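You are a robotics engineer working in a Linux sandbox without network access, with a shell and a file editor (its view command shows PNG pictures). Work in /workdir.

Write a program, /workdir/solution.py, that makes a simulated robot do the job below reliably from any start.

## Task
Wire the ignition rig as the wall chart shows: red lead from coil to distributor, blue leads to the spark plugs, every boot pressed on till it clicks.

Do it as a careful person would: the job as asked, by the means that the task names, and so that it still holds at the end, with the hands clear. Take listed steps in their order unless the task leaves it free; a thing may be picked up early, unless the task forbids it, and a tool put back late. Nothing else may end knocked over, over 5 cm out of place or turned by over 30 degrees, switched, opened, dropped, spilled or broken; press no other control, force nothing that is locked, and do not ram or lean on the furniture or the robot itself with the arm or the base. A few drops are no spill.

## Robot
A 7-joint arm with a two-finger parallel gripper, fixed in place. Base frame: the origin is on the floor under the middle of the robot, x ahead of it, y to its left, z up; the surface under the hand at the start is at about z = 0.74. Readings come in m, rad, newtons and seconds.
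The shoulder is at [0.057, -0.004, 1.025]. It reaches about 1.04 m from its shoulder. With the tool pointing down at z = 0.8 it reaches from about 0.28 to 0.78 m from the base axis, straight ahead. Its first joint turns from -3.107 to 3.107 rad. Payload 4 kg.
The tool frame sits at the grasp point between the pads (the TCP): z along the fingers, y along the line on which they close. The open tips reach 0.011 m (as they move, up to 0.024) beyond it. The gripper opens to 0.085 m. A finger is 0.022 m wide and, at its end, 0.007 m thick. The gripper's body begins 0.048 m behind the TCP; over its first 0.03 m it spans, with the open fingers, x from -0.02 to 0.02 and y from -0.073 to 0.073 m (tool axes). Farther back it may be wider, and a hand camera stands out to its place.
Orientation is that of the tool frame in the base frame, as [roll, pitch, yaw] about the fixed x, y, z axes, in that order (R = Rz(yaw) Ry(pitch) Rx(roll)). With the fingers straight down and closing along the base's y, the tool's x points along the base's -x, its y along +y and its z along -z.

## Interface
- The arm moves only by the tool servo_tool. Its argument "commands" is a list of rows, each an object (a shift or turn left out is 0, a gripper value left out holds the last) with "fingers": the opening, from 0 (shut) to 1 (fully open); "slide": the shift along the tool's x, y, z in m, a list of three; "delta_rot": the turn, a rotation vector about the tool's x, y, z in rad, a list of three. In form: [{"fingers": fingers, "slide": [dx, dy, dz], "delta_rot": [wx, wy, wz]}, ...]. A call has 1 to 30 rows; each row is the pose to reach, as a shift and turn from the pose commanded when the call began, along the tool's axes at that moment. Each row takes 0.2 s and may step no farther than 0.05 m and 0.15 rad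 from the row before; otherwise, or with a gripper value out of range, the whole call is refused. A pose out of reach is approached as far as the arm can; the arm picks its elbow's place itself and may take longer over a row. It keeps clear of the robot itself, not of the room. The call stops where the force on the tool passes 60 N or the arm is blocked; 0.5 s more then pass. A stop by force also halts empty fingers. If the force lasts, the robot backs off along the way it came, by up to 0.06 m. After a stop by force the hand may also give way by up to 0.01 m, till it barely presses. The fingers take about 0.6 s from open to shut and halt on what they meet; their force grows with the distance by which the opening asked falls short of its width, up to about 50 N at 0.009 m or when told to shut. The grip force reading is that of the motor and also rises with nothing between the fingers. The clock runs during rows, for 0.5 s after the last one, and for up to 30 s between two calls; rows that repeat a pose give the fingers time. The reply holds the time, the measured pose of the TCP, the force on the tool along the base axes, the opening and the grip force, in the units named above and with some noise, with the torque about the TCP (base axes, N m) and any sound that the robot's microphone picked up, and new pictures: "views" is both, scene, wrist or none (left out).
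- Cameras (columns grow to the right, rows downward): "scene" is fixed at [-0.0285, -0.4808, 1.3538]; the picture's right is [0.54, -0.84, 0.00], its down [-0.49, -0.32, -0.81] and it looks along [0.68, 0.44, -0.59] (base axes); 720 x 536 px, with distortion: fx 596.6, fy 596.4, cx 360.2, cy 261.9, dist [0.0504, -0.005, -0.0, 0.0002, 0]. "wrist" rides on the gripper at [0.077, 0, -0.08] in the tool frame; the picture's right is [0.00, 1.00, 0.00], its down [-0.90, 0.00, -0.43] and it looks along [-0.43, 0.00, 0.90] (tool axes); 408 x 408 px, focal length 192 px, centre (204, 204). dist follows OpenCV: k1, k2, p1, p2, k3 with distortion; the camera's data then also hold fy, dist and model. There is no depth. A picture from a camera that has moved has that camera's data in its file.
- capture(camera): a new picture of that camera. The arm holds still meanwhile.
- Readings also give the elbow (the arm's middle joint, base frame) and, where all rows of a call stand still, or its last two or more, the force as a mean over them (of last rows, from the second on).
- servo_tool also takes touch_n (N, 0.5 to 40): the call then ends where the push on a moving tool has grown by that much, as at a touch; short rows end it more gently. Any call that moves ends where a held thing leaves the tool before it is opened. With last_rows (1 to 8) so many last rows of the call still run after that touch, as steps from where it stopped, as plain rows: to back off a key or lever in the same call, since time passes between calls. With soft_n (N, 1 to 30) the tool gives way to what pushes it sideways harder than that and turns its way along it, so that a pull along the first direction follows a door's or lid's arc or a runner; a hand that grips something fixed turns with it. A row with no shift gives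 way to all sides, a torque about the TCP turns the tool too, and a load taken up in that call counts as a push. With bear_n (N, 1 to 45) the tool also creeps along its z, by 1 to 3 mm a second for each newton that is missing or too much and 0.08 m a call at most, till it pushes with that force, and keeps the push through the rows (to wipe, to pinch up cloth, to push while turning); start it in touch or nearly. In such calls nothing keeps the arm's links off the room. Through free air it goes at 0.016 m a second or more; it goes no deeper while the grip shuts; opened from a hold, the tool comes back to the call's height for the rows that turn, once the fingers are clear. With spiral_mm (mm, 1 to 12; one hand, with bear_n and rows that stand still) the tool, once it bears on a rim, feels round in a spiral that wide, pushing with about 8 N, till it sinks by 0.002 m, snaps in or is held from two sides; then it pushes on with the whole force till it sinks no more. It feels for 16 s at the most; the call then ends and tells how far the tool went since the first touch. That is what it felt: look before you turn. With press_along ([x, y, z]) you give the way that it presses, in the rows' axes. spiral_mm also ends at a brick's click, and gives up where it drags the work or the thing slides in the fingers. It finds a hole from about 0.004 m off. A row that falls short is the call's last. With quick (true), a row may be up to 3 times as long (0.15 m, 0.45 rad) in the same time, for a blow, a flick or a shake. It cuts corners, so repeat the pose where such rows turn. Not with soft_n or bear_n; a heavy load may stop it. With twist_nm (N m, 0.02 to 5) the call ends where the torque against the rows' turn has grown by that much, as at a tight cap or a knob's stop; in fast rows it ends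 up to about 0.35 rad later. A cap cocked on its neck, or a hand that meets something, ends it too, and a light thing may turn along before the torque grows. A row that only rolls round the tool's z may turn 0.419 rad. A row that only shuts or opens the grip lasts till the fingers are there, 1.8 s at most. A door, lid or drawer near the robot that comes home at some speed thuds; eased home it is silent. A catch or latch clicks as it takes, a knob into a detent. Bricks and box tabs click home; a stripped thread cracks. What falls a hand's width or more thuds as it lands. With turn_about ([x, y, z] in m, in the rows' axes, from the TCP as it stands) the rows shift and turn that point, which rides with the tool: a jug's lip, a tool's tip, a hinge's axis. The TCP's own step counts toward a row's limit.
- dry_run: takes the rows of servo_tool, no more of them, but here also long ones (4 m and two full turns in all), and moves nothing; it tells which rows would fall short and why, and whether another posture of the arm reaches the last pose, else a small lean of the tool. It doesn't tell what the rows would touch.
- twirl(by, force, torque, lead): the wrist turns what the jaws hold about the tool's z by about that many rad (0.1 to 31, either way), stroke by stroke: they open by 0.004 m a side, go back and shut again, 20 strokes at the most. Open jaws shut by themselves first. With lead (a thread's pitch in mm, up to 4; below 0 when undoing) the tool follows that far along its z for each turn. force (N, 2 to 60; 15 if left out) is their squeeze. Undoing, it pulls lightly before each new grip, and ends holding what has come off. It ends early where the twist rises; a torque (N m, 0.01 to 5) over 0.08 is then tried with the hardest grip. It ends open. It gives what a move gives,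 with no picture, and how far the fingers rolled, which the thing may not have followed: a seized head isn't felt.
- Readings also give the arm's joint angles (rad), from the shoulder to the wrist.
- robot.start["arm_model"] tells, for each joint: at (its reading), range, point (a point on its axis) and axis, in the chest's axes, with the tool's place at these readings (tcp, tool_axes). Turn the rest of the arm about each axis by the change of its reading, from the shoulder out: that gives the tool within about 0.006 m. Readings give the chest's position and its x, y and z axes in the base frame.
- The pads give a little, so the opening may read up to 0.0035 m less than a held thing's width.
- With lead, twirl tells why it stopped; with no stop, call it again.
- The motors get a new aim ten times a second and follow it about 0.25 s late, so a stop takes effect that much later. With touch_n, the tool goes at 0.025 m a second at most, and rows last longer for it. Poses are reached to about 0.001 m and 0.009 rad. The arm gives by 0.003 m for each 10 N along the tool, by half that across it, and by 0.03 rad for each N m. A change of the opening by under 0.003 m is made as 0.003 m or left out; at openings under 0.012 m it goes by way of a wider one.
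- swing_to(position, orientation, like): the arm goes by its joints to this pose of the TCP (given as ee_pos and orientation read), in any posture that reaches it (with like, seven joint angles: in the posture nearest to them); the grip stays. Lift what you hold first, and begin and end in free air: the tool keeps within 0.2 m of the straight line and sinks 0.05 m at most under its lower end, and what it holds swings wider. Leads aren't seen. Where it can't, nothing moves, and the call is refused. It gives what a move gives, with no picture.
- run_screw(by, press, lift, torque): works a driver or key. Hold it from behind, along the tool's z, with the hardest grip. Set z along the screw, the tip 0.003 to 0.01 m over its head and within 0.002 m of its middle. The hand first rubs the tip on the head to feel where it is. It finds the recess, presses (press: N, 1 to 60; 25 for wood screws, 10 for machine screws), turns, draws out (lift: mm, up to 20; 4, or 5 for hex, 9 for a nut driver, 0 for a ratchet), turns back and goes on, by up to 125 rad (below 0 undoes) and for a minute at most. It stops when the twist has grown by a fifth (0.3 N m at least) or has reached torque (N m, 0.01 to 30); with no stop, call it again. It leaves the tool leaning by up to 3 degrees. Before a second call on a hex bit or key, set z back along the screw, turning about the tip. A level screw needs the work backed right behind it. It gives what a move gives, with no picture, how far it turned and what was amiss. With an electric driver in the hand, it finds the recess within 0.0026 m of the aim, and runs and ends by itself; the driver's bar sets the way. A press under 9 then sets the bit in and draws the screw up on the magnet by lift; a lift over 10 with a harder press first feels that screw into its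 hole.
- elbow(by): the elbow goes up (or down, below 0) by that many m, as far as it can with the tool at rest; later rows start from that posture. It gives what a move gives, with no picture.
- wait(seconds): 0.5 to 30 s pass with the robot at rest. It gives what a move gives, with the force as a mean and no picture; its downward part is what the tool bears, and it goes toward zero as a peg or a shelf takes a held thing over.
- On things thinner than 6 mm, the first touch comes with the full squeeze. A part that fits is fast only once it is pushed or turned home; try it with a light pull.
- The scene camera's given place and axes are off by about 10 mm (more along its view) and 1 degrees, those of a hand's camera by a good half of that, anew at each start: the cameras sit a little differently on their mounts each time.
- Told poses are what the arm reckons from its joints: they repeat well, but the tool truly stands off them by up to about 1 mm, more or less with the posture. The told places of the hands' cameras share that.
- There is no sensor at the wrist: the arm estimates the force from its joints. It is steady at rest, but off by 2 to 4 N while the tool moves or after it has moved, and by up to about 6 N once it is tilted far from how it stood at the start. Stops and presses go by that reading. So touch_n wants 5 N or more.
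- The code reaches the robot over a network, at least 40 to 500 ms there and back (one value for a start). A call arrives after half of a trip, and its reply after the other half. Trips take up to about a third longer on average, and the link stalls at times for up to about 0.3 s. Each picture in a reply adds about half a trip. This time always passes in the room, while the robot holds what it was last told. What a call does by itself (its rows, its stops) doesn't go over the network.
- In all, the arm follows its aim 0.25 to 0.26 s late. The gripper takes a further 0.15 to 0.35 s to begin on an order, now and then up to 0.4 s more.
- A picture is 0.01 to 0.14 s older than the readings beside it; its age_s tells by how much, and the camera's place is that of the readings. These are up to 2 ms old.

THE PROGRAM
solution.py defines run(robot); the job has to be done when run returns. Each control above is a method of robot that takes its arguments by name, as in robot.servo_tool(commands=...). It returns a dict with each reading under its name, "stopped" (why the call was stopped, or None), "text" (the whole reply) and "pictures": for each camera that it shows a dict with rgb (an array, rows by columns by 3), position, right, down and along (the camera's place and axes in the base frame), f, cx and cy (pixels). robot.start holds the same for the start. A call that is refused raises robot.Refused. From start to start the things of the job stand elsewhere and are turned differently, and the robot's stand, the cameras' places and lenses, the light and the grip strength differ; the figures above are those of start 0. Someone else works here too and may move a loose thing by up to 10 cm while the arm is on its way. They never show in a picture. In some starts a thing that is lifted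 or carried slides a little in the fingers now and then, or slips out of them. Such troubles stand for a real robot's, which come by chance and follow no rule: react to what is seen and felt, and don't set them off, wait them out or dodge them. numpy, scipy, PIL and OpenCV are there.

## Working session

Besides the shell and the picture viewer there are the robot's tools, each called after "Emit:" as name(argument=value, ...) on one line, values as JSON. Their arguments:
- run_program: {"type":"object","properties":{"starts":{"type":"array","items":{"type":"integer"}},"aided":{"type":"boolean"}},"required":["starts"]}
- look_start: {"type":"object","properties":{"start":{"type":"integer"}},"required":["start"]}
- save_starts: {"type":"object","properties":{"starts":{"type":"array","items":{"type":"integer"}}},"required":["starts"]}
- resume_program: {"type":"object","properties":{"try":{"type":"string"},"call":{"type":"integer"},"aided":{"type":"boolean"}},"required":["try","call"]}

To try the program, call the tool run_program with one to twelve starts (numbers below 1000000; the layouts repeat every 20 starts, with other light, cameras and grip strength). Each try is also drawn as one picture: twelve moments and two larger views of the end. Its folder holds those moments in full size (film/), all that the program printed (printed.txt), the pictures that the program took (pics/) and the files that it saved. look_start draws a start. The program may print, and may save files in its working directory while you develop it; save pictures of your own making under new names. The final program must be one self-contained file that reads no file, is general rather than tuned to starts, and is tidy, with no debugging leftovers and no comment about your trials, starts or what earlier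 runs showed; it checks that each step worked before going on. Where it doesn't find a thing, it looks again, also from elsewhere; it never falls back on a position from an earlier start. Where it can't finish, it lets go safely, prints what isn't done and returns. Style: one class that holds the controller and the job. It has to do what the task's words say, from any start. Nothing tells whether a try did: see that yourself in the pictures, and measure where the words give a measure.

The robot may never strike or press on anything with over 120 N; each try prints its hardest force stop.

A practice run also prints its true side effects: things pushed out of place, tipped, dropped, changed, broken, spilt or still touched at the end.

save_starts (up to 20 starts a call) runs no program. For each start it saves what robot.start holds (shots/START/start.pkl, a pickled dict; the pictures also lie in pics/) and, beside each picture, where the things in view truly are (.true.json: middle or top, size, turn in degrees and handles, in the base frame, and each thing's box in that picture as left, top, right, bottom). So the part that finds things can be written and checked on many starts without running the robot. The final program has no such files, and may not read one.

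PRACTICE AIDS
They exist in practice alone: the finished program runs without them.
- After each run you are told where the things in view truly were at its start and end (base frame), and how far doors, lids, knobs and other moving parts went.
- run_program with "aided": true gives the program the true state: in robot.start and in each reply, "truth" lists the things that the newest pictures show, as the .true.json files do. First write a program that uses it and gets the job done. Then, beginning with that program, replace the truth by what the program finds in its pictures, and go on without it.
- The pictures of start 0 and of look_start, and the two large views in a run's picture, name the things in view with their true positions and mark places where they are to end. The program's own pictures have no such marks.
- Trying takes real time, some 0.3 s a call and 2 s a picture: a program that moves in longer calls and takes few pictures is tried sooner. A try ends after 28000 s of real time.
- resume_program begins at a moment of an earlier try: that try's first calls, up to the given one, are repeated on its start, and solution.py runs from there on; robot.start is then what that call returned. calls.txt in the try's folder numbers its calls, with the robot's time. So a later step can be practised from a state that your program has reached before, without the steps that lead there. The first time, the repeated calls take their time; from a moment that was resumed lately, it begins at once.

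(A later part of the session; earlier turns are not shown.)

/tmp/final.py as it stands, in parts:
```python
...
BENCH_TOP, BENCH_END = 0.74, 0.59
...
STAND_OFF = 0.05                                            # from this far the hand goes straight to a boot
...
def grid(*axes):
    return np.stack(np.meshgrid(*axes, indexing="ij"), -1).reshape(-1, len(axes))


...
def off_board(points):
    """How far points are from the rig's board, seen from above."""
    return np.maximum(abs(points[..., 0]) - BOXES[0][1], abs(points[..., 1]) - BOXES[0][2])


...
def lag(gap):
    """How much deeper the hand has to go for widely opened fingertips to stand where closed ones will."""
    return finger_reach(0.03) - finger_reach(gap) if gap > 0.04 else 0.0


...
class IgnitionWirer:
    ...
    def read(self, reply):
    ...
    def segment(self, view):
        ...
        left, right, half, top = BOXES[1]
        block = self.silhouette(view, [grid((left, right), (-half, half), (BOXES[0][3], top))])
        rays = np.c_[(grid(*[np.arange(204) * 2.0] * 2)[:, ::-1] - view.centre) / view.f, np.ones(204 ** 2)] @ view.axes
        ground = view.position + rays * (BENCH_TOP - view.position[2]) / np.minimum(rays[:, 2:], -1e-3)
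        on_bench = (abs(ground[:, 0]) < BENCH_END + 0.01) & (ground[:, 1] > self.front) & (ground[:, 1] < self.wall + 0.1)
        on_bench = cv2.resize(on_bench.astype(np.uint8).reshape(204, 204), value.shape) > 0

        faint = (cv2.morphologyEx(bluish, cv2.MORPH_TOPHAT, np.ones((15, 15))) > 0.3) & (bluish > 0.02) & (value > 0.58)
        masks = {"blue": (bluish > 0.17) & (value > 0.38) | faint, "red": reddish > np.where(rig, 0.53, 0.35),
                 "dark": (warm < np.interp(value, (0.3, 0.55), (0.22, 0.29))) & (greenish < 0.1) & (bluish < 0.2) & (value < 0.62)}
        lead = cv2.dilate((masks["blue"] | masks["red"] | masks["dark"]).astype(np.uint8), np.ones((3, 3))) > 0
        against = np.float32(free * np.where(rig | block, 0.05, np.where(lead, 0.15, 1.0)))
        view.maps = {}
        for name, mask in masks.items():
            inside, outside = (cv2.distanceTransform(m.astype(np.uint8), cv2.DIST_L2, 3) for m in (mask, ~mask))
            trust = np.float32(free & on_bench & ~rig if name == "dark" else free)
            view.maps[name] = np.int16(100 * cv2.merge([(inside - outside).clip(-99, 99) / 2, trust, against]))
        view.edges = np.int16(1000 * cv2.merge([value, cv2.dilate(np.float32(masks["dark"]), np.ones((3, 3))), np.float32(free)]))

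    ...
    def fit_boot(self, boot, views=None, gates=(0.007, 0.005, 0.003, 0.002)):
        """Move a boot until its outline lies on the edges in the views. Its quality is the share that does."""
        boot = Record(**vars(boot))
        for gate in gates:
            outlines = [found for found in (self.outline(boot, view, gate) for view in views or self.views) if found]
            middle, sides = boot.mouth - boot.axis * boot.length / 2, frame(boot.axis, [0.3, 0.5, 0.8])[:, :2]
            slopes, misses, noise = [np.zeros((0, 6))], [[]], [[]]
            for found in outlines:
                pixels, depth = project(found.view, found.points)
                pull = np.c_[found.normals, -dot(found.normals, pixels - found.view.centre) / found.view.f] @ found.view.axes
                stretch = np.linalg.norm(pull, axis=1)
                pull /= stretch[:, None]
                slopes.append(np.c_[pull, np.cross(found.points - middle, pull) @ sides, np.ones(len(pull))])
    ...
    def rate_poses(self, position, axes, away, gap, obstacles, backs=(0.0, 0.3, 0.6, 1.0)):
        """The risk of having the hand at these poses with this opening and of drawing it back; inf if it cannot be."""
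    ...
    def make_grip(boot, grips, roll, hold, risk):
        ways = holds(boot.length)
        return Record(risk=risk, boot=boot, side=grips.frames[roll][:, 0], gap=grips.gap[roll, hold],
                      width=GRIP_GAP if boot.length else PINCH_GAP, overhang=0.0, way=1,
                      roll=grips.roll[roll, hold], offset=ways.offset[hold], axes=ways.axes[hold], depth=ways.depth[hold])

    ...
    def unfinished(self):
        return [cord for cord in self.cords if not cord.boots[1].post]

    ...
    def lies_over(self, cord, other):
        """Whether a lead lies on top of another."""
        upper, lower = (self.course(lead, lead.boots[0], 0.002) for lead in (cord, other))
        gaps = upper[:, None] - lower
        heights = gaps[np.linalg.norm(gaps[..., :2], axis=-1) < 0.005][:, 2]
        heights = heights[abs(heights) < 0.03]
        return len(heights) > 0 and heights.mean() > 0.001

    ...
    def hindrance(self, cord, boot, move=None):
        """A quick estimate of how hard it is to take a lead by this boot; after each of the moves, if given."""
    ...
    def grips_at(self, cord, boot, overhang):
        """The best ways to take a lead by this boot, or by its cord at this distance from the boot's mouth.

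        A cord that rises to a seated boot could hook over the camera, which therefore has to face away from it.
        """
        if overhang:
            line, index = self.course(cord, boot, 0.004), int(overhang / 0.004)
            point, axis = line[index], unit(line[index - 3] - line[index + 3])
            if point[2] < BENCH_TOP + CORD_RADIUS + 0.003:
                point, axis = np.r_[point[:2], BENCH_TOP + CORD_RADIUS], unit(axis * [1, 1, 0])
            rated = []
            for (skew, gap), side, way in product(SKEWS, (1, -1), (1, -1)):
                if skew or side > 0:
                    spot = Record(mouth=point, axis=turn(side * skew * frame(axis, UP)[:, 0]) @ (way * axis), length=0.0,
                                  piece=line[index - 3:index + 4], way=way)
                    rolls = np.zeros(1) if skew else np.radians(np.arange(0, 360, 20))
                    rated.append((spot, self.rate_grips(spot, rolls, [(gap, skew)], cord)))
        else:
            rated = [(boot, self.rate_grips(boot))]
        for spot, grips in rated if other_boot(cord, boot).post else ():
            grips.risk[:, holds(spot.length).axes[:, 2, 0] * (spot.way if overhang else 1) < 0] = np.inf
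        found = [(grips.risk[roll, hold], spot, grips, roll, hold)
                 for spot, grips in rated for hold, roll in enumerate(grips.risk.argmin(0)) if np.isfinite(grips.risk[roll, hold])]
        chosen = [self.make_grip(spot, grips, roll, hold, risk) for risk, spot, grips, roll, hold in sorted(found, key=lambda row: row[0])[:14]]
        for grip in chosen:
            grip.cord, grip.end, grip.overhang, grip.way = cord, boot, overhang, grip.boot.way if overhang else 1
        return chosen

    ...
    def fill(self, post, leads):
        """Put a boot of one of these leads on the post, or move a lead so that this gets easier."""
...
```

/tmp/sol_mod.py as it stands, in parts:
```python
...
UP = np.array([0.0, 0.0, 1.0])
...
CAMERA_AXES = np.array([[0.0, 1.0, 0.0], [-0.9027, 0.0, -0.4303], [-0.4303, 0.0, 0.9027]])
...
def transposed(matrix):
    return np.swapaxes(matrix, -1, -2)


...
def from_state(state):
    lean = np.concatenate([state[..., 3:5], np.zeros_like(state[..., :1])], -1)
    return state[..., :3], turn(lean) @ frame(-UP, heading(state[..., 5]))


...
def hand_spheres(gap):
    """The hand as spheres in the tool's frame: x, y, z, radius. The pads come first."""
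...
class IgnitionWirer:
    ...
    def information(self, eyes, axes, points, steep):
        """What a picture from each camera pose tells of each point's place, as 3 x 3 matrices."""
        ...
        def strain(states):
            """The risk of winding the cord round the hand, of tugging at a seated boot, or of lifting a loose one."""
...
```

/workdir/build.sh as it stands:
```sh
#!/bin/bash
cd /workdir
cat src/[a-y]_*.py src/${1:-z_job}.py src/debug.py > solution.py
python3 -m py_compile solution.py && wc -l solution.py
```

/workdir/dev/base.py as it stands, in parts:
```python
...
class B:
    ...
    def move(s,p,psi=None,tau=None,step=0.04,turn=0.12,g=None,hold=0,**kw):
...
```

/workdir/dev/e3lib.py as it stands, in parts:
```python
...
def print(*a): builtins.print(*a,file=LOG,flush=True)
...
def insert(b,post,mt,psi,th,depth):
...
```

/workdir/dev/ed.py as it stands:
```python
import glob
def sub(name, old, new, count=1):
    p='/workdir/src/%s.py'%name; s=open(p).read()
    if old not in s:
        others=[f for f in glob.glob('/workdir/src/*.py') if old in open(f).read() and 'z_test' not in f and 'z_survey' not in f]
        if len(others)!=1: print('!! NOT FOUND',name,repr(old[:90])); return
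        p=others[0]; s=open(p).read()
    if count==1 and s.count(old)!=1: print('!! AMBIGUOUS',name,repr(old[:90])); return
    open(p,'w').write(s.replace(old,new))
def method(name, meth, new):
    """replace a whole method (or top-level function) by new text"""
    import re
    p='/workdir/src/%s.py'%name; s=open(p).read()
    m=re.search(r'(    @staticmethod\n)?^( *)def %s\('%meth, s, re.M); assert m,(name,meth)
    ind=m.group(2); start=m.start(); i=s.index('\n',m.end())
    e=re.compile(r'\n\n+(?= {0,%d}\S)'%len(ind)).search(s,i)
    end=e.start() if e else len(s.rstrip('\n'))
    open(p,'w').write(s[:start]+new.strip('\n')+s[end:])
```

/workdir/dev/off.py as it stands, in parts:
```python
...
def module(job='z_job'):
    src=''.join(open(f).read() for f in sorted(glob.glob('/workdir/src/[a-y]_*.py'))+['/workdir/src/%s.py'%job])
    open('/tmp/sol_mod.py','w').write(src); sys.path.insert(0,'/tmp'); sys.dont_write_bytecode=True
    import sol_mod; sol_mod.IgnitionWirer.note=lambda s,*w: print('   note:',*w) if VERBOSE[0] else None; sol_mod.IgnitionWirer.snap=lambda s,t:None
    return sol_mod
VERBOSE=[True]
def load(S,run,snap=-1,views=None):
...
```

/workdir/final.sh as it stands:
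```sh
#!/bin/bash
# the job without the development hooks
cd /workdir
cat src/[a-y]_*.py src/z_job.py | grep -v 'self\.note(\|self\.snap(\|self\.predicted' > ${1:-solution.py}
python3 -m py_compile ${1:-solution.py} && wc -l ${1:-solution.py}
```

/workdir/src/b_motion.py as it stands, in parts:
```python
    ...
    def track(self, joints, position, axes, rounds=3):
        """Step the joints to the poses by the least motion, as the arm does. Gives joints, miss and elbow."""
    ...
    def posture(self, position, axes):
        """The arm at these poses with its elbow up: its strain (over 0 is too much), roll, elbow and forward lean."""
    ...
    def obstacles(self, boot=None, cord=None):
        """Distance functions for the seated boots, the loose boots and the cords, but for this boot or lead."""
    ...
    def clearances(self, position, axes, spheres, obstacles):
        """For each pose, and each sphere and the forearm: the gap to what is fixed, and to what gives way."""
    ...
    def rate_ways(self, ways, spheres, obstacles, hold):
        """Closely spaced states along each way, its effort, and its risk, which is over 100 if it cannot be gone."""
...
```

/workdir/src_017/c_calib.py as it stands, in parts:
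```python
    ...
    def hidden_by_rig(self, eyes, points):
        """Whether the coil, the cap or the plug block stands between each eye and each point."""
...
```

```bash
cd /workdir && cat > /tmp/t2.py <<'EOF'
import sys,re; sys.path.insert(0,'/workdir/dev')
from off import *
S=module(); VERBOSE[0]=True
w,_,_=load(S,'017_start36',23,views=[-1]); w.seated=list(w.seated)
a=np.array([-0.231,0.128,0.837,0.367,-0.131,0.231]); b=np.array([-0.061,0.113,0.803,-0.027,0.439,1.606])
q=np.array([[0.3,1.2,0.6,0.5,-0.2,1.3,-2.2]]); P,A=S.from_state(a[None]); w.joints=w.track(q,P,A,10)[0][0]
print(w.shoulder)
sp=S.hand_spheres(0.085); ob=w.obstacles()
for s in (a,b):
    for lift in (0,0.04,0.08,0.12,0.16,0.2,0.25):
        P,A=S.from_state((s+[0,0,lift,0,0,0])[None]); h,so=w.clearances(P,A,sp,ob); print(lift,so.min().round(3),so.argmin(),w.posture(P,A).strain.round(2))
ways=np.array([[a,a+[0,0,l,0,0,0],b+[0,0,l,0,0,0],b] for l in (0.05,0.1,0.15,0.2,0.25)])
print(w.rate_ways(ways,sp,ob,S.BARE_TOOL)[1:])
print(w.cords[-1].points[::4])
EOF
python3 /tmp/t2.py
```

```text
[ 0.2954 -0.4046  1.0241]
0 0.028 38 [-0.05]
0.04 0.036 29 [0.01]
0.08 0.042 29 [0.1]
0.12 0.054 27 [0.21]
0.16 0.056 43 [0.34]
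0.2 0.056 43 [0.48]
0.25 0.056 43 [0.69]
0 0.032 34 [-1.07]
0.04 0.022 28 [-1.]
0.08 -0.014 28 [-0.92]
0.12 -0.006 24 [-0.84]
0.16 0.008 12 [-0.75]
0.2 0.038 12 [-0.65]
0.25 0.056 43 [-0.52]
(array([1.469, 1.619, 1.769, 1.919, 2.069]), array([  9.8166,   7.984 ,   6.49  , 115.8389, 131.1112]))
[[-0.0444  0.0226  0.858 ]
 [-0.0476  0.0216  0.8897]
 [-0.0534  0.03    0.9195]
 [-0.0627  0.0503  0.9422]
 [-0.0692  0.0695  0.9668]
 [-0.0809  0.0956  0.9776]
 [-0.0922  0.125   0.9729]
 [-0.1058  0.1531  0.9681]
 [-0.1175  0.177   0.9511]
 [-0.1232  0.191   0.9232]
 [-0.127   0.1961  0.892 ]
 [-0.1299  0.2003  0.8606]
 [-0.1273  0.1993  0.8288]
 [-0.1239  0.1995  0.7971]]
```

```bash
cd /workdir && python3 - <<'EOF'
import sys; sys.path.insert(0,'dev')
from ed import sub
sub('c_calib','''        hard, soft = self.clearances(position, axes, hand_spheres(gap or self.gap), self.obstacles())
        keep = np.flatnonzero((hard.min(1) > max(margin, 0.03)) & (soft.min(1) > margin))[:500]
''','''        spheres, obstacles = hand_spheres(gap or self.gap), self.obstacles()
        hard, soft = self.clearances(position, axes, spheres, obstacles)
        keep = np.flatnonzero((hard.min(1) > max(margin, 0.03)) & (soft.min(1) > margin))[:500]
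''')
sub('c_calib','''        gains = self.information(eyes, CAMERA_AXES @ transposed(axes), points, steep)
''','''        headroom = [self.clearances(position + lift * UP, axes, spheres, obstacles)[1].min(1) for lift in (0.04, 0.08, 0.12)]
        ease *= np.interp(np.min(headroom, axis=0), (0.0, 0.02), (0.4, 1.0))
        gains = self.information(eyes, CAMERA_AXES @ transposed(axes), points, steep)
''')
EOF
./build.sh && time python3 dev/t_route.py 60 v | awk '{printf "%s | ", $0} NR%2==0{print ""}'
```

```text
1584 solution.py
016_start20 6 0.022/0.027 0.022/0.025 0.025/0.025 2s | 016_start20 12 0.027/0.038 0.038/0.038 0.023/0.051 2s | 
016_start23 8 0.026/0.026 0.026/0.026 0.021/0.026 2s | 016_start23 14 0.022/0.042 0.032/0.032 0.032/0.032 2s | 
016_start26 15 0.040/0.040 0.022/0.030 0.030/0.030 1s | 016_start26 18 0.037/0.046 0.019/0.026 0.021/0.026 3s | 
016_start26 26 0.019/0.049 0.049/0.049 0.026/0.056 2s | 016_start27 15 0.020/0.027 0.027/0.027 0.022/0.022 2s | 
016_start27 17 0.026/0.026 0.026/0.026 0.024/0.024 2s | 016_start27 20 0.019/0.050 0.026/0.028 0.020/0.020 3s | 
016_start28 11 0.020/0.039 0.021/0.039 0.020/0.034 2s | 016_start28 13 0.031/0.031 0.031/0.031 0.037/0.037 1s | 
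016_start29 18 0.034/0.037 0.030/0.030 0.025/0.026 2s | 016_start29 20  1s | 
016_start30 23 0.021/0.027 0.026/0.027 0.025/0.027 2s | 016_start30 31  1s | 
016_start31 6 0.025/0.035 0.022/0.035 0.030/0.037 2s | 016_start31 10  1s | 
016_start31 30 0.027/0.027 0.024/0.027 0.033/0.033 2s | 016_start32 15 0.029/0.029 0.029/0.029 0.009/0.023 3s | 
017_start34 9 0.038/0.040 0.021/0.028 0.024/0.024 2s | 017_start34 15 0.027/0.051 0.048/0.051 0.028/0.056 2s | 
017_start36 11 0.042/0.042 0.042/0.042 0.034/0.049 2s | 017_start36 13  0s | 
017_start36 23 0.028/0.028 0.017/0.028 0.002/0.004 4s | 017_start37 16 0.021/0.030 0.030/0.030 0.022/0.030 2s | 
017_start39 18 0.019/0.030 0.017/0.029 0.018/0.018 2s | 017_start44 10 0.052/0.053 0.029/0.030 0.024/0.030 2s | 
017_start44 22  1s | 017_start44 25 0.031/0.031 0.027/0.031 0.020/0.020 2s | 
017_start45 11 0.040/0.041 0.021/0.041 0.022/0.042 2s | 017_start45 13 0.029/0.056 0.033/0.033 0.024/0.032 1s | 
017_start47 12 0.023/0.026 0.024/0.026 0.016/0.016 2s | 017_start47 18 0.029/0.032 0.020/0.032 0.035/0.036 2s | 
017_start51 27 0.035/0.035 0.023/0.035 0.026/0.042 2s | 35 90 contact 0 near 1 median 0.0257 cpu 66 | 
real	1m6.292s
user	1m5.847s
sys	0m0.544s
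```

```bash
cd /workdir && ./final.sh /tmp/final.py && awk 'length>128{print FILENAME":"FNR": "length": "$0}' /tmp/final.py; python3 - <<'EOF'
import ast,re,collections
src=open('/tmp/final.py').read(); t=ast.parse(src)
names=collections.Counter(re.findall(r'[A-Za-z_][A-Za-z_0-9]*',src))
print('once:',[n for n in {x.name for x in ast.walk(t) if isinstance(x,(ast.FunctionDef,ast.ClassDef))}|{x.id for x in ast.walk(t) if isinstance(x,ast.Name)}|{x.attr for x in ast.walk(t) if isinstance(x,ast.Attribute) and isinstance(x.ctx,ast.Store)} if names[n]==1])
for f in ast.walk(t):
    if isinstance(f,ast.FunctionDef):
        st={x.id for x in ast.walk(f) if isinstance(x,ast.Name) and isinstance(x.ctx,ast.Store)}|{a.arg for a in f.args.args}
        ld={x.id for x in ast.walk(f) if isinstance(x,ast.Name) and isinstance(x.ctx,ast.Load)}
        if st-ld-{'_','self'}: print(f.name,st-ld-{'_','self'})
print(re.findall(r'\n\n\n+    [^\n]*',src))
EOF
grep -n '#' /tmp/final.py | cut -c1-150
```

```text
1517 /tmp/final.py
/tmp/final.py:172: 129:     slant, side, depth = (column[(slant > 0.85) | (side > 0) & (slant > 0.7 * (length == 0))] for column in (slant, side, depth))
/tmp/final.py:405: 133:         forearm = wrist[..., None, :] + np.array([[0.15], [0.3], [0.5]]) * (self.posture(position, axes).elbow - wrist)[..., None, :]
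/tmp/final.py:682: 130:         seen = (local[..., 2] > 0.05) & (abs(flat) < 0.92).all(-1) & (flat[..., 1] < np.where(abs(flat[..., 0]) < 0.25, 0.6, 0.1))
/tmp/final.py:780: 131:                  "dark": (warm < np.interp(value, (0.3, 0.55), (0.22, 0.29))) & (greenish < 0.1) & (bluish < 0.2) & (value < 0.62)}
/tmp/final.py:788: 130:         view.edges = np.int16(1000 * cv2.merge([value, cv2.dilate(np.float32(masks["dark"]), np.ones((3, 3))), np.float32(free)]))
/tmp/final.py:814: 136:         points = grid(np.arange(-0.62, BENCH_END, 0.005), np.arange(self.front - 0.02, self.wall, 0.005), np.arange(0.7495, 0.9, 0.005))
/tmp/final.py:870: 129:         rise = (value[:, 6:-2] - value[:, 2:-6]) / (value[:, :-8] + 0.25) * dark[:, :-8] * (1 - 0.4 * (steps[4:-4] / reach) ** 2)
/tmp/final.py:900: 129:                 knowledge = slopes.T @ (slopes * weights[:, None]) + np.diag(np.array([0.004] * 3 + [0.15] * 2 + [0.0002]) ** -2)
/tmp/final.py:1009: 134:                 hard, soft = self.clearances(position[left] + back * STAND_OFF * away[left], axes[left], hand_spheres(gap), obstacles)
/tmp/final.py:1029: 131:         risks = [self.rate_poses(position + lag(gap) * axes[..., 2], axes, away, gap, self.obstacles(boot)) for gap, _ in openings]
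/tmp/final.py:1287: 130:                 on_top = other is move.cord if move and (move.cord is cord or move.cord is other) else self.lies_over(other, cord)
/tmp/final.py:1307: 137:         now = reduce(np.minimum, [self.hindrance(plan.cord, plan.end, move) + plan.unexplained * (not move or move.cord is not plan.cord)
/tmp/final.py:1313: 129:         """The lines that a lead can be drawn into by this boot, and what speaks against each. A loose lead trails like a rod."""
/tmp/final.py:1315: 139:         places = grid(np.arange(BENCH_END - 0.03, -0.4, -0.04), np.arange(self.front + 0.06, self.wall - 0.07, 0.025), [BENCH_TOP + 0.015])
/tmp/final.py:1331: 134:         possible &= (distance > 0.04) & (off_board(places) > 0.025) & (ends[:, 1] > self.front + 0.03) & (abs(ends[:, 0]) < BENCH_END)
/tmp/final.py:1356: 131:                  for spot, grips in rated for hold, roll in enumerate(grips.risk.argmin(0)) if np.isfinite(grips.risk[roll, hold])]
/tmp/final.py:1357: 144:         chosen = [self.make_grip(spot, grips, roll, hold, risk) for risk, spot, grips, roll, hold in sorted(found, key=lambda row: row[0])[:14]]
/tmp/final.py:1472: 130:                 self.fill(empty[0], [cord for cord in self.unfinished() if cord.colour == colour and cord.boots[0].post == begun])
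once: ['hasattr', 'set', '__init__', 'Exception']
spot_rig {'count', 'found'}
['\n\n\n    # ------------------------------------------------------------------ seeing the leads']
20:# The bench and the rig that is bolted to it.
23:POSTS = {                                                   # the tops of the posts, numbered as on the chart
33:BOXES = [(-0.257, 0.257, 0.065, 0.748), (0.019, 0.242, 0.027, 0.782)]        # from x, to x, half depth, top
34:DRUMS = ([(CAP_X, 0.0, 0.043, 0.823), (COIL_X, 0.0, 0.026, 0.836)]           # x, y, radius, top
38:# The leads, in the order of work. Each goes on the first post named, then on the second.
45:WOOD = np.array([1.0, 0.82, 0.59])                          # the bench's colour in white light
47:# The hand.
49:OPENINGS = [(0.036, 0.0), (0.028, 0.3)]                     # openings to take a boot with, and their risk
50:SKEWS = [(0.0, 0.024), (0.45, 0.03), (0.8, 0.046), (1.05, 0.07)]       # angles to pinch a cord at, and their openings
51:STAND_OFF = 0.05                                            # from this far the hand goes straight to a boot
52:PADS = 18                                                   # so many of the hand's spheres make up the pads
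55:CLEAR_ROWS = 232                                            # picture rows that the fingers leave free
57:REST = np.array([0.0, 0.2, 0.0, 1.6, 0.0, 0.5, 0.0])        # a plain posture, with the hand high over the rig
222:        self.mount = np.zeros(6)                            # the hand camera's shift and turn on its mount
223:        self.front, self.wall = -0.12, 0.30                 # cautious limits until the bench has been measured
227:        self.guesses = []                                   # where a cord that has not been seen yet may be
228:        self.seated = []                                    # the posts that have their boot
230:        self.clicked = self.popped = False                  # whether a boot has been heard to go on, or to come off
231:        self.tried = []                                     # the places where the hand has gone for a lead
232:        self.detours = 0                                    # leads moved aside since the last boot went on
237:    # ------------------------------------------------------------------ the arm
369:    # ------------------------------------------------------------------ keeping clear
518:    # ------------------------------------------------------------------ finding the rig
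663:    # ------------------------------------------------------------------ choosing views
742:    # ------------------------------------------------------------------ seeing the leads
998:    # ------------------------------------------------------------------ planning grips
1088:    # ------------------------------------------------------------------ handling a boot
1251:    # ------------------------------------------------------------------ making room
1409:    # ------------------------------------------------------------------ the job
```

```bash
cd /workdir && python3 - <<'EOF'
import sys; sys.path.insert(0,'dev')
from ed import sub
sub('a_head','''    slant, side, depth = (column[(slant > 0.85) | (side > 0) & (slant > 0.7 * (length == 0))] for column in (slant, side, depth))
''','''    usable = (slant > 0.85) | (side > 0) & (slant > 0.7 * (length == 0))
    slant, side, depth = slant[usable], side[usable], depth[usable]
''')
sub('b_motion','''        forearm = wrist[..., None, :] + np.array([[0.15], [0.3], [0.5]]) * (self.posture(position, axes).elbow - wrist)[..., None, :]
''','''        to_elbow = self.posture(position, axes).elbow - wrist
        forearm = wrist[..., None, :] + np.array([[0.15], [0.3], [0.5]]) * to_elbow[..., None, :]
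''')
sub('c_calib','''        seen = (local[..., 2] > 0.05) & (abs(flat) < 0.92).all(-1) & (flat[..., 1] < np.where(abs(flat[..., 0]) < 0.25, 0.6, 0.1))
        seen &= ~self.hidden_by_rig(eyes, points)
''','''        past_fingers = flat[..., 1] < np.where(abs(flat[..., 0]) < 0.25, 0.6, 0.1)
        seen = (local[..., 2] > 0.05) & (abs(flat) < 0.92).all(-1) & past_fingers & ~self.hidden_by_rig(eyes, points)
''')
sub('d_leads','''        masks = {"blue": (bluish > 0.17) & (value > 0.38) | faint, "red": reddish > np.where(rig, 0.53, 0.35),
                 "dark": (warm < np.interp(value, (0.3, 0.55), (0.22, 0.29))) & (greenish < 0.1) & (bluish < 0.2) & (value < 0.62)}
        lead = cv2.dilate((masks["blue"] | masks["red"] | masks["dark"]).astype(np.uint8), np.ones((3, 3))) > 0
''','''        dark = (warm < np.interp(value, (0.3, 0.55), (0.22, 0.29))) & (greenish < 0.1) & (bluish < 0.2) & (value < 0.62)
        masks = {"blue": (bluish > 0.17) & (value > 0.38) | faint, "red": reddish > np.where(rig, 0.53, 0.35), "dark": dark}
        lead = cv2.dilate((masks["blue"] | masks["red"] | dark).astype(np.uint8), np.ones((3, 3))) > 0
''')
sub('d_leads','''cv2.dilate(np.float32(masks["dark"]), np.ones((3, 3)))''','''cv2.dilate(np.float32(dark), np.ones((3, 3)))''')
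sub('d_leads','''        points = grid(np.arange(-0.62, BENCH_END, 0.005), np.arange(self.front - 0.02, self.wall, 0.005), np.arange(0.7495, 0.9, 0.005))
''','''        points = grid(np.arange(-0.62, BENCH_END, 0.005), np.arange(self.front - 0.02, self.wall, 0.005),
                      np.arange(0.7495, 0.9, 0.005))
''')
sub('d_leads','''        rise = (value[:, 6:-2] - value[:, 2:-6]) / (value[:, :-8] + 0.25) * dark[:, :-8] * (1 - 0.4 * (steps[4:-4] / reach) ** 2)
''','''        nearness = 1 - 0.4 * (steps[4:-4] / reach) ** 2
        rise = (value[:, 6:-2] - value[:, 2:-6]) / (value[:, :-8] + 0.25) * dark[:, :-8] * nearness
''')
sub('d_leads','''        boot = Record(**vars(boot))
        for gate in gates:
''','''        boot, prior = Record(**vars(boot)), np.diag(np.array([0.004] * 3 + [0.15] * 2 + [0.0002]) ** -2)
        for gate in gates:
''')
sub('d_leads',''' + np.diag(np.array([0.004] * 3 + [0.15] * 2 + [0.0002]) ** -2)
                support''',''' + prior
                support''')
sub('e_handle','''                hard, soft = self.clearances(position[left] + back * STAND_OFF * away[left], axes[left], hand_spheres(gap), obstacles)
''','''                drawn_back = position[left] + back * STAND_OFF * away[left]
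                hard, soft = self.clearances(drawn_back, axes[left], hand_spheres(gap), obstacles)
''')
sub('e_handle','''        risks = [self.rate_poses(position + lag(gap) * axes[..., 2], axes, away, gap, self.obstacles(boot)) for gap, _ in openings]
''','''        obstacles = self.obstacles(boot)
        risks = [self.rate_poses(position + lag(gap) * axes[..., 2], axes, away, gap, obstacles) for gap, _ in openings]
''')
sub('f_room','''                on_top = other is move.cord if move and (move.cord is cord or move.cord is other) else self.lies_over(other, cord)
''','''                one_moves = move and (move.cord is cord or move.cord is other)
                on_top = other is move.cord if one_moves else self.lies_over(other, cord)
''')
sub('f_room','''        now = reduce(np.minimum, [self.hindrance(plan.cord, plan.end, move) + plan.unexplained * (not move or move.cord is not plan.cord)
                                  for plan in plans])
''','''        now = reduce(np.minimum, [self.hindrance(plan.cord, plan.end, move)
                                  + plan.unexplained * (not move or move.cord is not plan.cord) for plan in plans])
''')
sub('f_room','''        """The lines that a lead can be drawn into by this boot, and what speaks against each. A loose lead trails like a rod."""
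''','''        """The lines that a lead can be drawn into by this boot, and the cost of each. A loose lead trails like a rod."""
''')
sub('f_room','''        places = grid(np.arange(BENCH_END - 0.03, -0.4, -0.04), np.arange(self.front + 0.06, self.wall - 0.07, 0.025), [BENCH_TOP + 0.015])
''','''        places = grid(np.arange(BENCH_END - 0.03, -0.4, -0.04), np.arange(self.front + 0.06, self.wall - 0.07, 0.025),
                      [BENCH_TOP + 0.015])
''')
sub('f_room','''        possible &= (distance > 0.04) & (off_board(places) > 0.025) & (ends[:, 1] > self.front + 0.03) & (abs(ends[:, 0]) < BENCH_END)
''','''        on_bench = (ends[:, 1] > self.front + 0.03) & (abs(ends[:, 0]) < BENCH_END)
        possible &= (distance > 0.04) & (off_board(places) > 0.025) & on_bench
''')
sub('f_room','''        found = [(grips.risk[roll, hold], spot, grips, roll, hold)
                 for spot, grips in rated for hold, roll in enumerate(grips.risk.argmin(0)) if np.isfinite(grips.risk[roll, hold])]
        chosen = [self.make_grip(spot, grips, roll, hold, risk) for risk, spot, grips, roll, hold in sorted(found, key=lambda row: row[0])[:14]]
''','''        found = [(spot, grips, roll, hold, grips.risk[roll, hold]) for spot, grips in rated
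                 for hold, roll in enumerate(grips.risk.argmin(0)) if np.isfinite(grips.risk[roll, hold])]
        chosen = [self.make_grip(*row) for row in sorted(found, key=lambda row: row[-1])[:14]]
''')
sub('z_job','''                self.fill(empty[0], [cord for cord in self.unfinished() if cord.colour == colour and cord.boots[0].post == begun])
''','''                leads = [cord for cord in self.unfinished() if cord.colour == colour and cord.boots[0].post == begun]
                self.fill(empty[0], leads)
''')
s=open('src/c_calib.py').read().rstrip('\n')+'\n'; open('src/c_calib.py','w').write(s)
EOF
./final.sh /tmp/final.py && awk 'length>128{print FILENAME":"FNR": "length": "$0}' /tmp/final.py; grep -n -B3 'seeing the leads' /tmp/final.py; ./build.sh; python3 dev/t_route.py 6 v; cat dev/sum.py; python3 dev/t_move.py 017_start44 2>&1 | tail -8 | cut -c1-250
```

```text
1526 /tmp/final.py
740-            self.take_view()
741-            here = stops[nearest]
742-
743:    # ------------------------------------------------------------------ seeing the leads
1593 solution.py
016_start20 6 0.022/0.027 0.022/0.025 0.025/0.025 2s
016_start20 12 0.027/0.038 0.038/0.038 0.023/0.051 2s
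016_start23 8 0.026/0.026 0.026/0.026 0.021/0.026 2s
016_start23 14 0.022/0.042 0.032/0.032 0.032/0.032 2s
016_start26 15 0.040/0.040 0.022/0.030 0.030/0.030 2s
016_start26 18 0.037/0.046 0.019/0.026 0.021/0.026 2s
35 18 contact 0 near 0 median 0.0257 cpu 12
# sum.py RUN...: one compact line of events per try
import sys,re,glob
for d in [x for a in sys.argv[1:] for x in sorted(glob.glob('/workdir/runs/%s*'%a),key=lambda s:int(s.split('start')[-1]))]:
    out=[]; last=''; ns=0; mv=''
    for l in open(d+'/log.txt'):
        m=re.match(r'\[(\d+) t=(\d+) cpu=(\d+)\] +(.*)',l)
        if not m: 
            if re.match(r'\w*Error',l): out.append('CRASH '+l.strip())
            continue
        n,t,c,x=m.groups(); last=(n,t,c)
        if x.startswith('leads'): ns+=1
        elif x.startswith('plan'): risk=x.split('risk ')[1].split()[0]
        elif x.startswith('move?'): mv='move(%s %s g%s)'%(x.split()[5],'pinch' if float(x.split('overhang ')[1].split()[0]) else 'boot',x.split()[2])
        elif x.startswith('pressed'):
            g=re.match(r'pressed (.*) (True|False) \[(.*?)\] \[(.*?)\]',x)
            if g: out.append('%s:%s%s(r%s f%.0f)'%(n,g[1].replace('tower ','T').replace('plug ','P').replace('centre tower','C'),'' if g[2]=='True' else ' NOCLICK',risk,float(g[4].split()[2])))
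        elif x.startswith('relocate'): out.append(n+':'+mv)
        elif x.startswith('lift clear'): out.append(n+':LIFT')
        elif x.startswith(('TROUBLE','SWING','seat ','SPECIAL')): out.append(n+':'+x[:70])
        elif x.startswith('UNWIND'): out.append(n+':unw')
        elif x.startswith('!'):
            if 'limit' in x or 'blocked' in x or 'left' in x or 'reach' in x or 'heard' in x: out.append(n+':'+re.sub(r"servo_tool |stopped|[{}']|the ",'',x)[:75])
    print(d.split('/')[-1],last,'surveys',ns,'|',' '.join(out))
017_start44
    choice [-0.2594  0.2622  0.749 ] [(1.3, 2.3), (inf, 2.3)]
    move? gain 5.06 before 9.86 blue [0.2822 0.1315 0.749 ] overhang 0.0 risk 0.63 gap 0.036 slant 60.0 depth 0.0075 to [ 0.56  -0.015] [0.1109 0.2047]
   -> move gain 5.1 risk 0.6 gap 0.036 1s
```

Emit:
run_program(starts=[41,42,53,55,58,40,46,49])

```text
start 41: the program ran to its end; ended at 1847 s after 750 calls; force stops 0; side effects: none; picture: runs/018_start41/film.png
truly, at the start (base frame, m): red ignition lead middle [0.373, -0.604, 0.745]; red lead short boot middle [0.526, -0.586, 0.749], turned -85.0 degrees; red lead short boot middle [0.219, -0.622, 0.749], turned -83.0 degrees; blue ignition lead middle [0.402, -0.463, 0.745]; blue lead short boot middle [0.626, -0.461, 0.749], turned -90.0 degrees; blue lead long boot middle [0.169, -0.46, 0.749], turned -90.0 degrees; blue ignition lead middle [0.319, -0.497, 0.745]; blue lead short boot middle [0.543, -0.487, 0.749], turned -88.0 degrees; blue lead long boot middle [0.086, -0.503, 0.749], turned -88.0 degrees; blue ignition lead middle [0.296, -0.582, 0.749]; blue lead short boot middle [0.519, -0.557, 0.749], turned -85.0 degrees; blue lead long boot middle [0.064, -0.583, 0.749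], turned -93.0 degrees; blue ignition lead middle [0.393, -0.6, 0.749]; blue lead short boot middle [0.61, -0.655, 0.749], turned 76.0 degrees; blue lead long boot middle [0.163, -0.563, 0.749], turned -98.0 degrees
truly, at the end (base frame, m): red ignition lead middle [0.468, -0.356, 0.928]; red lead short boot middle [0.535, -0.35, 0.853], turned -98.0 degrees; red lead short boot middle [0.4, -0.35, 0.853], turned 178.0 degrees; blue ignition lead middle [0.353, -0.343, 0.952]; blue lead short boot middle [0.423, -0.327, 0.844], turned -108.0 degrees; blue lead long boot middle [0.285, -0.35, 0.829], turned -46.0 degrees; blue ignition lead middle [0.376, -0.482, 0.745]; blue lead short boot middle [0.6, -0.462, 0.749], turned -86.0 degrees; blue lead long boot middle [0.144, -0.5, 0.749], turned -85.0 degrees; blue ignition lead middle [0.107, -0.557, 0.749]; blue lead short boot middle [0.329, -0.522, 0.749], turned -82.0 degrees; blue lead long boot middle [-0.125, -0.585, 0.749], turned 98.0 degrees; blue ignition lead middle [0.295, -0.232, 0.789]; blue lead short boot middle [0.377, -0.327, 0.844], turned 151.0 degrees
Not done (the cord is not where it was): no boot is on tower 3, tower 4, plug 2, plug 3, plug 4.

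start 42: the program ran to its end; ended at 1545 s after 633 calls; force stops 0; side effects: none; picture: runs/018_start42/film.png
truly, at the start (base frame, m): red ignition lead middle [0.653, -0.324, 0.745]; red lead short boot middle [0.765, -0.218, 0.749], turned -47.0 degrees; red lead short boot middle [0.54, -0.428, 0.749], turned -47.0 degrees; blue ignition lead middle [0.581, -0.071, 0.749]; blue lead short boot middle [0.786, 0.01, 0.749], turned -61.0 degrees; blue lead long boot middle [0.354, -0.093, 0.751], turned -105.0 degrees; blue ignition lead middle [0.545, -0.203, 0.745]; blue lead short boot middle [0.713, -0.054, 0.749], turned -49.0 degrees; blue lead long boot middle [0.369, -0.356, 0.749], turned -49.0 degrees; blue ignition lead middle [0.631, -0.175, 0.745]; blue lead short boot middle [0.79, -0.017, 0.749], turned -46.0 degrees; blue lead long boot middle [0.462, -0.335, 0.749], turned -46.0 degrees; blue ignition lead middle [0.603, -0.313, 0.745]; blue lead short boot middle [0.728, -0.128, 0.749], turned -35.0 degrees; blue lead long boot middle [0.468, -0.503, 0.749], turned -35.0 degrees
truly, at the end (base frame, m): red ignition lead middle [0.545, -0.025, 0.927]; red lead short boot middle [0.59, 0.025, 0.853], turned 92.0 degrees; red lead short boot middle [0.495, -0.071, 0.852], turned 48.0 degrees; blue ignition lead middle [0.45, -0.167, 0.929]; blue lead short boot middle [0.527, -0.071, 0.845], turned 128.0 degrees; blue lead long boot middle [0.336, -0.23, 0.83], turned 18.0 degrees; blue ignition lead middle [0.47, -0.166, 0.914]; blue lead short boot middle [0.463, -0.07, 0.844], turned -45.0 degrees; blue lead long boot middle [0.375, -0.191, 0.83], turned -164.0 degrees; blue ignition lead middle [0.404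, -0.189, 0.939]; blue lead short boot middle [0.495, -0.102, 0.845], turned 79.0 degrees; blue lead long boot middle [0.298, -0.268, 0.829], turned 126.0 degrees; blue ignition lead middle [0.493, -0.128, 0.926]; blue lead short boot middle [0.495, -0.038, 0.844], turned -41.0 degrees; blue lead long boot middle [0.414, -0.152, 0.829], turned 127.0 degrees
Done: all ten boots have clicked on.

start 53: the program ran to its end; ended at 1317 s after 483 calls; force stops 0; side effects: none; picture: runs/018_start53/film.png
truly, at the start (base frame, m): red ignition lead middle [0.725, -0.284, 0.745]; red lead short boot middle [0.843, -0.184, 0.749], turned -50.0 degrees; red lead short boot middle [0.607, -0.382, 0.749], turned -50.0 degrees; blue ignition lead middle [0.68, -0.094, 0.745]; blue lead short boot middle [0.832, 0.07, 0.749], turned -43.0 degrees; blue lead long boot middle [0.519, -0.262, 0.749], turned -43.0 degrees; blue ignition lead middle [0.577, -0.256, 0.745]; blue lead short boot middle [0.74, -0.102, 0.749], turned -47.0 degrees; blue lead long boot middle [0.404, -0.412, 0.749], turned -47.0 degrees; blue ignition lead middle [0.746, -0.22, 0.745]; blue lead short boot middle [0.931, -0.094, 0.749], turned -51.0 degrees; blue lead long boot middle [0.545, -0.336, 0.749], turned -58.0 degrees; blue ignition lead middle [0.674, -0.273, 0.748]; blue lead short boot middle [0.815, -0.097, 0.749], turned 141.0 degrees; blue lead long boot middle [0.531, -0.457, 0.749], turned -39.0 degrees
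truly, at the end (base frame, m): red ignition lead middle [0.647, 0.012, 0.927]; red lead short boot middle [0.696, 0.061, 0.852], turned 174.0 degrees; red lead short boot middle [0.601, -0.035, 0.852], turned -59.0 degrees; blue ignition lead middle [0.561, -0.065, 0.953]; blue lead short boot middle [0.601, -0.003, 0.844], turned -63.0 degrees; blue lead long boot middle [0.52, -0.117, 0.829], turned -160.0 degrees; blue ignition lead middle [0.536, -0.114, 0.941]; blue lead short boot middle [0.633, -0.035, 0.844], turned 138.0 degrees; blue lead long boot middle [0.442, -0.194, 0.83], turned -9.0 degrees; blue ignition lead middle [0.5, -0.15, 0.939]; blue lead short boot middle [0.601, -0.067, 0.844], turned 118.0 degrees; blue lead long boot middle [0.403, -0.233, 0.83], turned 4.0 degrees; blue ignition lead middle [0.524, -0.097, 0.952]; blue lead short boot middle [0.569, -0.035, 0.844], turned 12.0 degrees; blue lead long boot middle [0.481, -0.155, 0.829], turned 154.0 degrees
Done: all ten boots have clicked on.

start 55: the program ran to its end; ended at 1368 s after 537 calls; force stops 0; side effects: none; picture: runs/018_start55/film.png
truly, at the start (base frame, m): red ignition lead middle [0.427, -0.582, 0.745]; red lead short boot middle [0.581, -0.577, 0.749], turned -89.0 degrees; red lead short boot middle [0.273, -0.583, 0.749], turned -89.0 degrees; blue ignition lead middle [0.421, -0.394, 0.745]; blue lead short boot middle [0.645, -0.387, 0.749], turned -89.0 degrees; blue lead long boot middle [0.188, -0.396, 0.749], turned -89.0 degrees; blue ignition lead middle [0.218, -0.452, 0.745]; blue lead short boot middle [0.442, -0.44, 0.749], turned -88.0 degrees; blue lead long boot middle [-0.015, -0.46, 0.749], turned -87.0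 degrees; blue ignition lead middle [0.36, -0.52, 0.745]; blue lead short boot middle [0.573, -0.451, 0.749], turned -77.0 degrees; blue lead long boot middle [0.139, -0.592, 0.749], turned -74.0 degrees; blue ignition lead middle [0.361, -0.547, 0.749]; blue lead short boot middle [0.584, -0.527, 0.749], turned 102.0 degrees; blue lead long boot middle [0.128, -0.54, 0.749], turned -99.0 degrees
truly, at the end (base frame, m): red ignition lead middle [0.47, -0.304, 0.928]; red lead short boot middle [0.535, -0.3, 0.853], turned -103.0 degrees; red lead short boot middle [0.4, -0.3, 0.853], turned 162.0 degrees; blue ignition lead middle [0.35, -0.292, 0.954]; blue lead short boot middle [0.423, -0.277, 0.844], turned -107.0 degrees; blue lead long boot middle [0.284, -0.3, 0.83], turned -178.0 degrees; blue ignition lead middle [0.298, -0.31, 0.94]; blue lead short boot middle [0.422, -0.323, 0.844], turned 107.0 degrees; blue lead long boot middle [0.175, -0.3, 0.829], turned -71.0 degrees; blue ignition lead middle [0.244, -0.32, 0.94]; blue lead short boot middle [0.377, -0.323, 0.844], turned -106.0 degrees; blue lead long boot middle [0.12, -0.3, 0.829], turned 35.0 degrees; blue ignition lead middle [0.299, -0.285, 0.951]; blue lead short boot middle [0.377, -0.278, 0.844], turned 102.0 degrees; blue lead long boot middle [0.23, -0.3, 0.829], turned -18.0 degrees
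Done: all ten boots have clicked on.

start 58: the program ran to its end; ended at 1748 s after 758 calls; force stops 0; side effects: none; picture: runs/018_start58/film.png
truly, at the start (base frame, m): red ignition lead middle [0.787, -0.219, 0.745]; red lead short boot middle [0.897, -0.111, 0.749], turned -46.0 degrees; red lead short boot middle [0.675, -0.325, 0.749], turned -46.0 degrees; blue ignition lead middle [0.72, -0.153, 0.747]; blue lead short boot middle [0.899, -0.022, 0.75], turned -60.0 degrees; blue lead long boot middle [0.51, -0.25, 0.749], turned -70.0 degrees; blue ignition lead middle [0.691, -0.196, 0.754]; blue lead short boot middle [0.871, -0.067, 0.75], turned -62.0 degrees; blue lead long boot middle [0.532, -0.364, 0.753], turned -85.0 degrees; blue ignition lead middle [0.799, -0.156, 0.748]; blue lead short boot middle [0.982, -0.028, 0.749], turned -53.0 degrees; blue lead long boot middle [0.599, -0.274, 0.749], turned -61.0 degrees; blue ignition lead middle [0.776, -0.19, 0.744]; blue lead short boot middle [0.928, -0.025, 0.749], turned -41.0 degrees; blue lead long boot middle [0.612, -0.355, 0.749], turned -44.0 degrees
truly, at the end (base frame, m): red ignition lead middle [0.688, 0.047, 0.927]; red lead short boot middle [0.637, 0.0, 0.852], turned 28.0 degrees; red lead short boot middle [0.732, 0.096, 0.853], turned 138.0 degrees; blue ignition lead middle [0.563, -0.066, 0.953]; blue lead short boot middle [0.605, 0.0, 0.844], turned -23.0 degrees; blue lead long boot middle [0.516, -0.12, 0.83], turned -150.0 degrees; blue ignition lead middle [0.598, -0.027, 0.953]; blue lead short boot middle [0.636, 0.032, 0.845], turned -84.0 degrees; blue lead long boot middle [0.555, -0.081, 0.829], turned -92.0 degrees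; blue ignition lead middle [0.572, -0.081, 0.94]; blue lead short boot middle [0.668, 0.0, 0.844], turned 133.0 degrees; blue ignition lead middle [0.537, -0.116, 0.938]; blue lead short boot middle [0.636, -0.032, 0.844], turned 118.0 degrees; blue lead long boot middle [0.439, -0.198, 0.829], turned 6.0 degrees
Done: all ten boots have clicked on.

start 40: the program ran to its end; ended at 928 s after 421 calls; force stops 0; side effects: none; picture: runs/018_start40/film.png
truly, at the start (base frame, m): red ignition lead middle [0.701, -0.231, 0.745]; red lead short boot middle [0.801, -0.114, 0.749], turned -42.0 degrees; red lead short boot middle [0.597, -0.345, 0.749], turned -42.0 degrees; blue ignition lead middle [0.622, -0.052, 0.749]; blue lead short boot middle [0.808, 0.072, 0.749], turned -60.0 degrees; blue lead long boot middle [0.436, -0.192, 0.757], turned -49.0 degrees; blue ignition lead middle [0.569, -0.183, 0.745]; blue lead short boot middle [0.734, -0.032, 0.749], turned -50.0 degrees; blue lead long boot middle [0.401, -0.345, 0.749], turned -44.0 degrees; blue ignition lead middle [0.601, -0.154, 0.749]; blue lead short boot middle [0.778, -0.016, 0.749], turned -52.0 degrees; blue lead long boot middle [0.408, -0.285, 0.749], turned 124.0 degrees; blue ignition lead middle [0.685, -0.217, 0.745]; blue lead short boot middle [0.824, -0.041, 0.749], turned -39.0 degrees; blue lead long boot middle [0.538, -0.398, 0.749], turned -39.0 degrees
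truly, at the end (base frame, m): red ignition lead middle [0.582, 0.011, 0.928]; red lead short boot middle [0.626, 0.061, 0.852], turned -32.0 degrees; red lead short boot middle [0.53, -0.035, 0.852], turned -168.0 degrees; blue ignition lead middle [0.46, -0.103, 0.952]; blue lead short boot middle [0.498, -0.035, 0.844], turned -33.0 degrees; blue lead long boot middle [0.41, -0.155, 0.829], turned -54.0 degrees; blue ignition lead middle [0.434, -0.154, 0.938]; blue lead short boot middle [0.53, -0.067, 0.844], turned 118.0 degrees; blue lead long boot middle [0.333, -0.233, 0.829], turned 4.0 degrees; blue ignition lead middle [0.468, -0.118, 0.942]; blue lead short boot middle [0.563, -0.035, 0.844], turned -139.0 degrees; blue lead long boot middle [0.372, -0.194, 0.829], turned -65.0 degrees; blue ignition lead middle [0.496, -0.07, 0.952]; blue lead short boot middle [0.53, -0.003, 0.844], turned -33.0 degrees; blue lead long boot middle [0.449, -0.117, 0.829], turned 173.0 degrees
Done: all ten boots have clicked on.

start 46: the program ran to its end; ended at 1464 s after 579 calls; force stops 0; side effects: none; picture: runs/018_start46/film.png
truly, at the start (base frame, m): red ignition lead middle [0.798, -0.147, 0.745]; red lead short boot middle [0.915, -0.046, 0.749], turned -49.0 degrees; red lead short boot middle [0.68, -0.245, 0.749], turned -50.0 degrees; blue ignition lead middle [0.687, -0.051, 0.745]; blue lead short boot middle [0.864, 0.086, 0.749], turned -54.0 degrees; blue lead long boot middle [0.506, -0.198, 0.749], turned -50.0 degrees; blue ignition lead middle [0.837, -0.064, 0.752]; blue lead short boot middle [1.044, 0.017, 0.75], turned -61.0 degrees; blue lead long boot middle [0.614, -0.128, 0.749], turned 110.0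 degrees; blue ignition lead middle [0.717, -0.166, 0.745]; blue lead short boot middle [0.852, 0.013, 0.749], turned -38.0 degrees; blue lead long boot middle [0.573, -0.349, 0.749], turned -38.0 degrees; blue ignition lead middle [0.589, -0.258, 0.745]; blue lead short boot middle [0.752, -0.105, 0.749], turned -46.0 degrees; blue lead long boot middle [0.417, -0.415, 0.749], turned -47.0 degrees
truly, at the end (base frame, m): red ignition lead middle [0.615, 0.047, 0.927]; red lead short boot middle [0.566, 0.0, 0.852], turned -103.0 degrees; red lead short boot middle [0.661, 0.096, 0.853], turned -92.0 degrees; blue ignition lead middle [0.526, -0.029, 0.954]; blue lead short boot middle [0.566, 0.032, 0.845], turned -53.0 degrees; blue lead long boot middle [0.484, -0.081, 0.829], turned -112.0 degrees; blue ignition lead middle [0.484, -0.06, 0.951]; blue lead short boot middle [0.534, 0.0, 0.844], turned 68.0 degrees; blue lead long boot middle [0.445, -0.12, 0.829], turned 98.0 degrees; blue ignition lead middle [0.501, -0.079, 0.94]; blue lead short boot middle [0.598, 0.0, 0.844], turned 129.0 degrees; blue lead long boot middle [0.407, -0.159, 0.829], turned -14.0 degrees; blue ignition lead middle [0.465, -0.116, 0.939]; blue lead short boot middle [0.565, -0.032, 0.844], turned 119.0 degrees; blue lead long boot middle [0.368, -0.198, 0.829], turned 5.0 degrees
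Done: all ten boots have clicked on.

start 49: the program ran to its end; ended at 1219 s after 493 calls; force stops 0; side effects: none; picture: runs/018_start49/film.png
truly, at the start (base frame, m): red ignition lead middle [0.862, -0.162, 0.745]; red lead short boot middle [0.988, -0.074, 0.749], turned -56.0 degrees; red lead short boot middle [0.734, -0.248, 0.749], turned -56.0 degrees; blue ignition lead middle [0.688, -0.096, 0.745]; blue lead short boot middle [0.85, 0.059, 0.749], turned -48.0 degrees; blue lead long boot middle [0.519, -0.257, 0.749], turned -47.0 degrees; blue ignition lead middle [0.665, -0.186, 0.747]; blue lead short boot middle [0.871, -0.105, 0.75], turned -91.0 degrees; blue lead long boot middle [0.475, -0.317, 0.749], turned -47.0 degrees; blue ignition lead middle [0.786, -0.111, 0.745]; blue lead short boot middle [0.957, 0.034, 0.749], turned -50.0 degrees; blue lead long boot middle [0.605, -0.258, 0.749], turned -50.0 degrees; blue ignition lead middle [0.707, -0.22, 0.745]; blue lead short boot middle [0.867, -0.063, 0.749], turned -46.0 degrees; blue lead long boot middle [0.538, -0.38, 0.749], turned -46.0 degrees
truly, at the end (base frame, m): red ignition lead middle [0.69, 0.045, 0.927]; red lead short boot middle [0.637, 0.0, 0.853], turned -47.0 degrees; red lead short boot middle [0.732, 0.096, 0.852], turned 138.0 degrees; blue ignition lead middle [0.626, -0.052, 0.94]; blue lead short boot middle [0.636, 0.032, 0.844], turned -53.0 degrees; blue lead long boot middle [0.555, -0.082, 0.829], turned -138.0 degrees; blue ignition lead middle [0.589, -0.087, 0.926]; blue lead short boot middle [0.605, 0.0, 0.845], turned -33.0 degrees; blue lead long boot middle [0.516, -0.12, 0.829], turned -154.0 degrees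; blue ignition lead middle [0.591, -0.107, 0.929]; blue lead short boot middle [0.669, 0.0, 0.844], turned 130.0 degrees; blue lead long boot middle [0.478, -0.159, 0.83], turned -4.0 degrees; blue ignition lead middle [0.53, -0.113, 0.939]; blue lead short boot middle [0.636, -0.032, 0.845], turned 113.0 degrees; blue lead long boot middle [0.439, -0.198, 0.829], turned -26.0 degrees
Done: all ten boots have clicked on.
```

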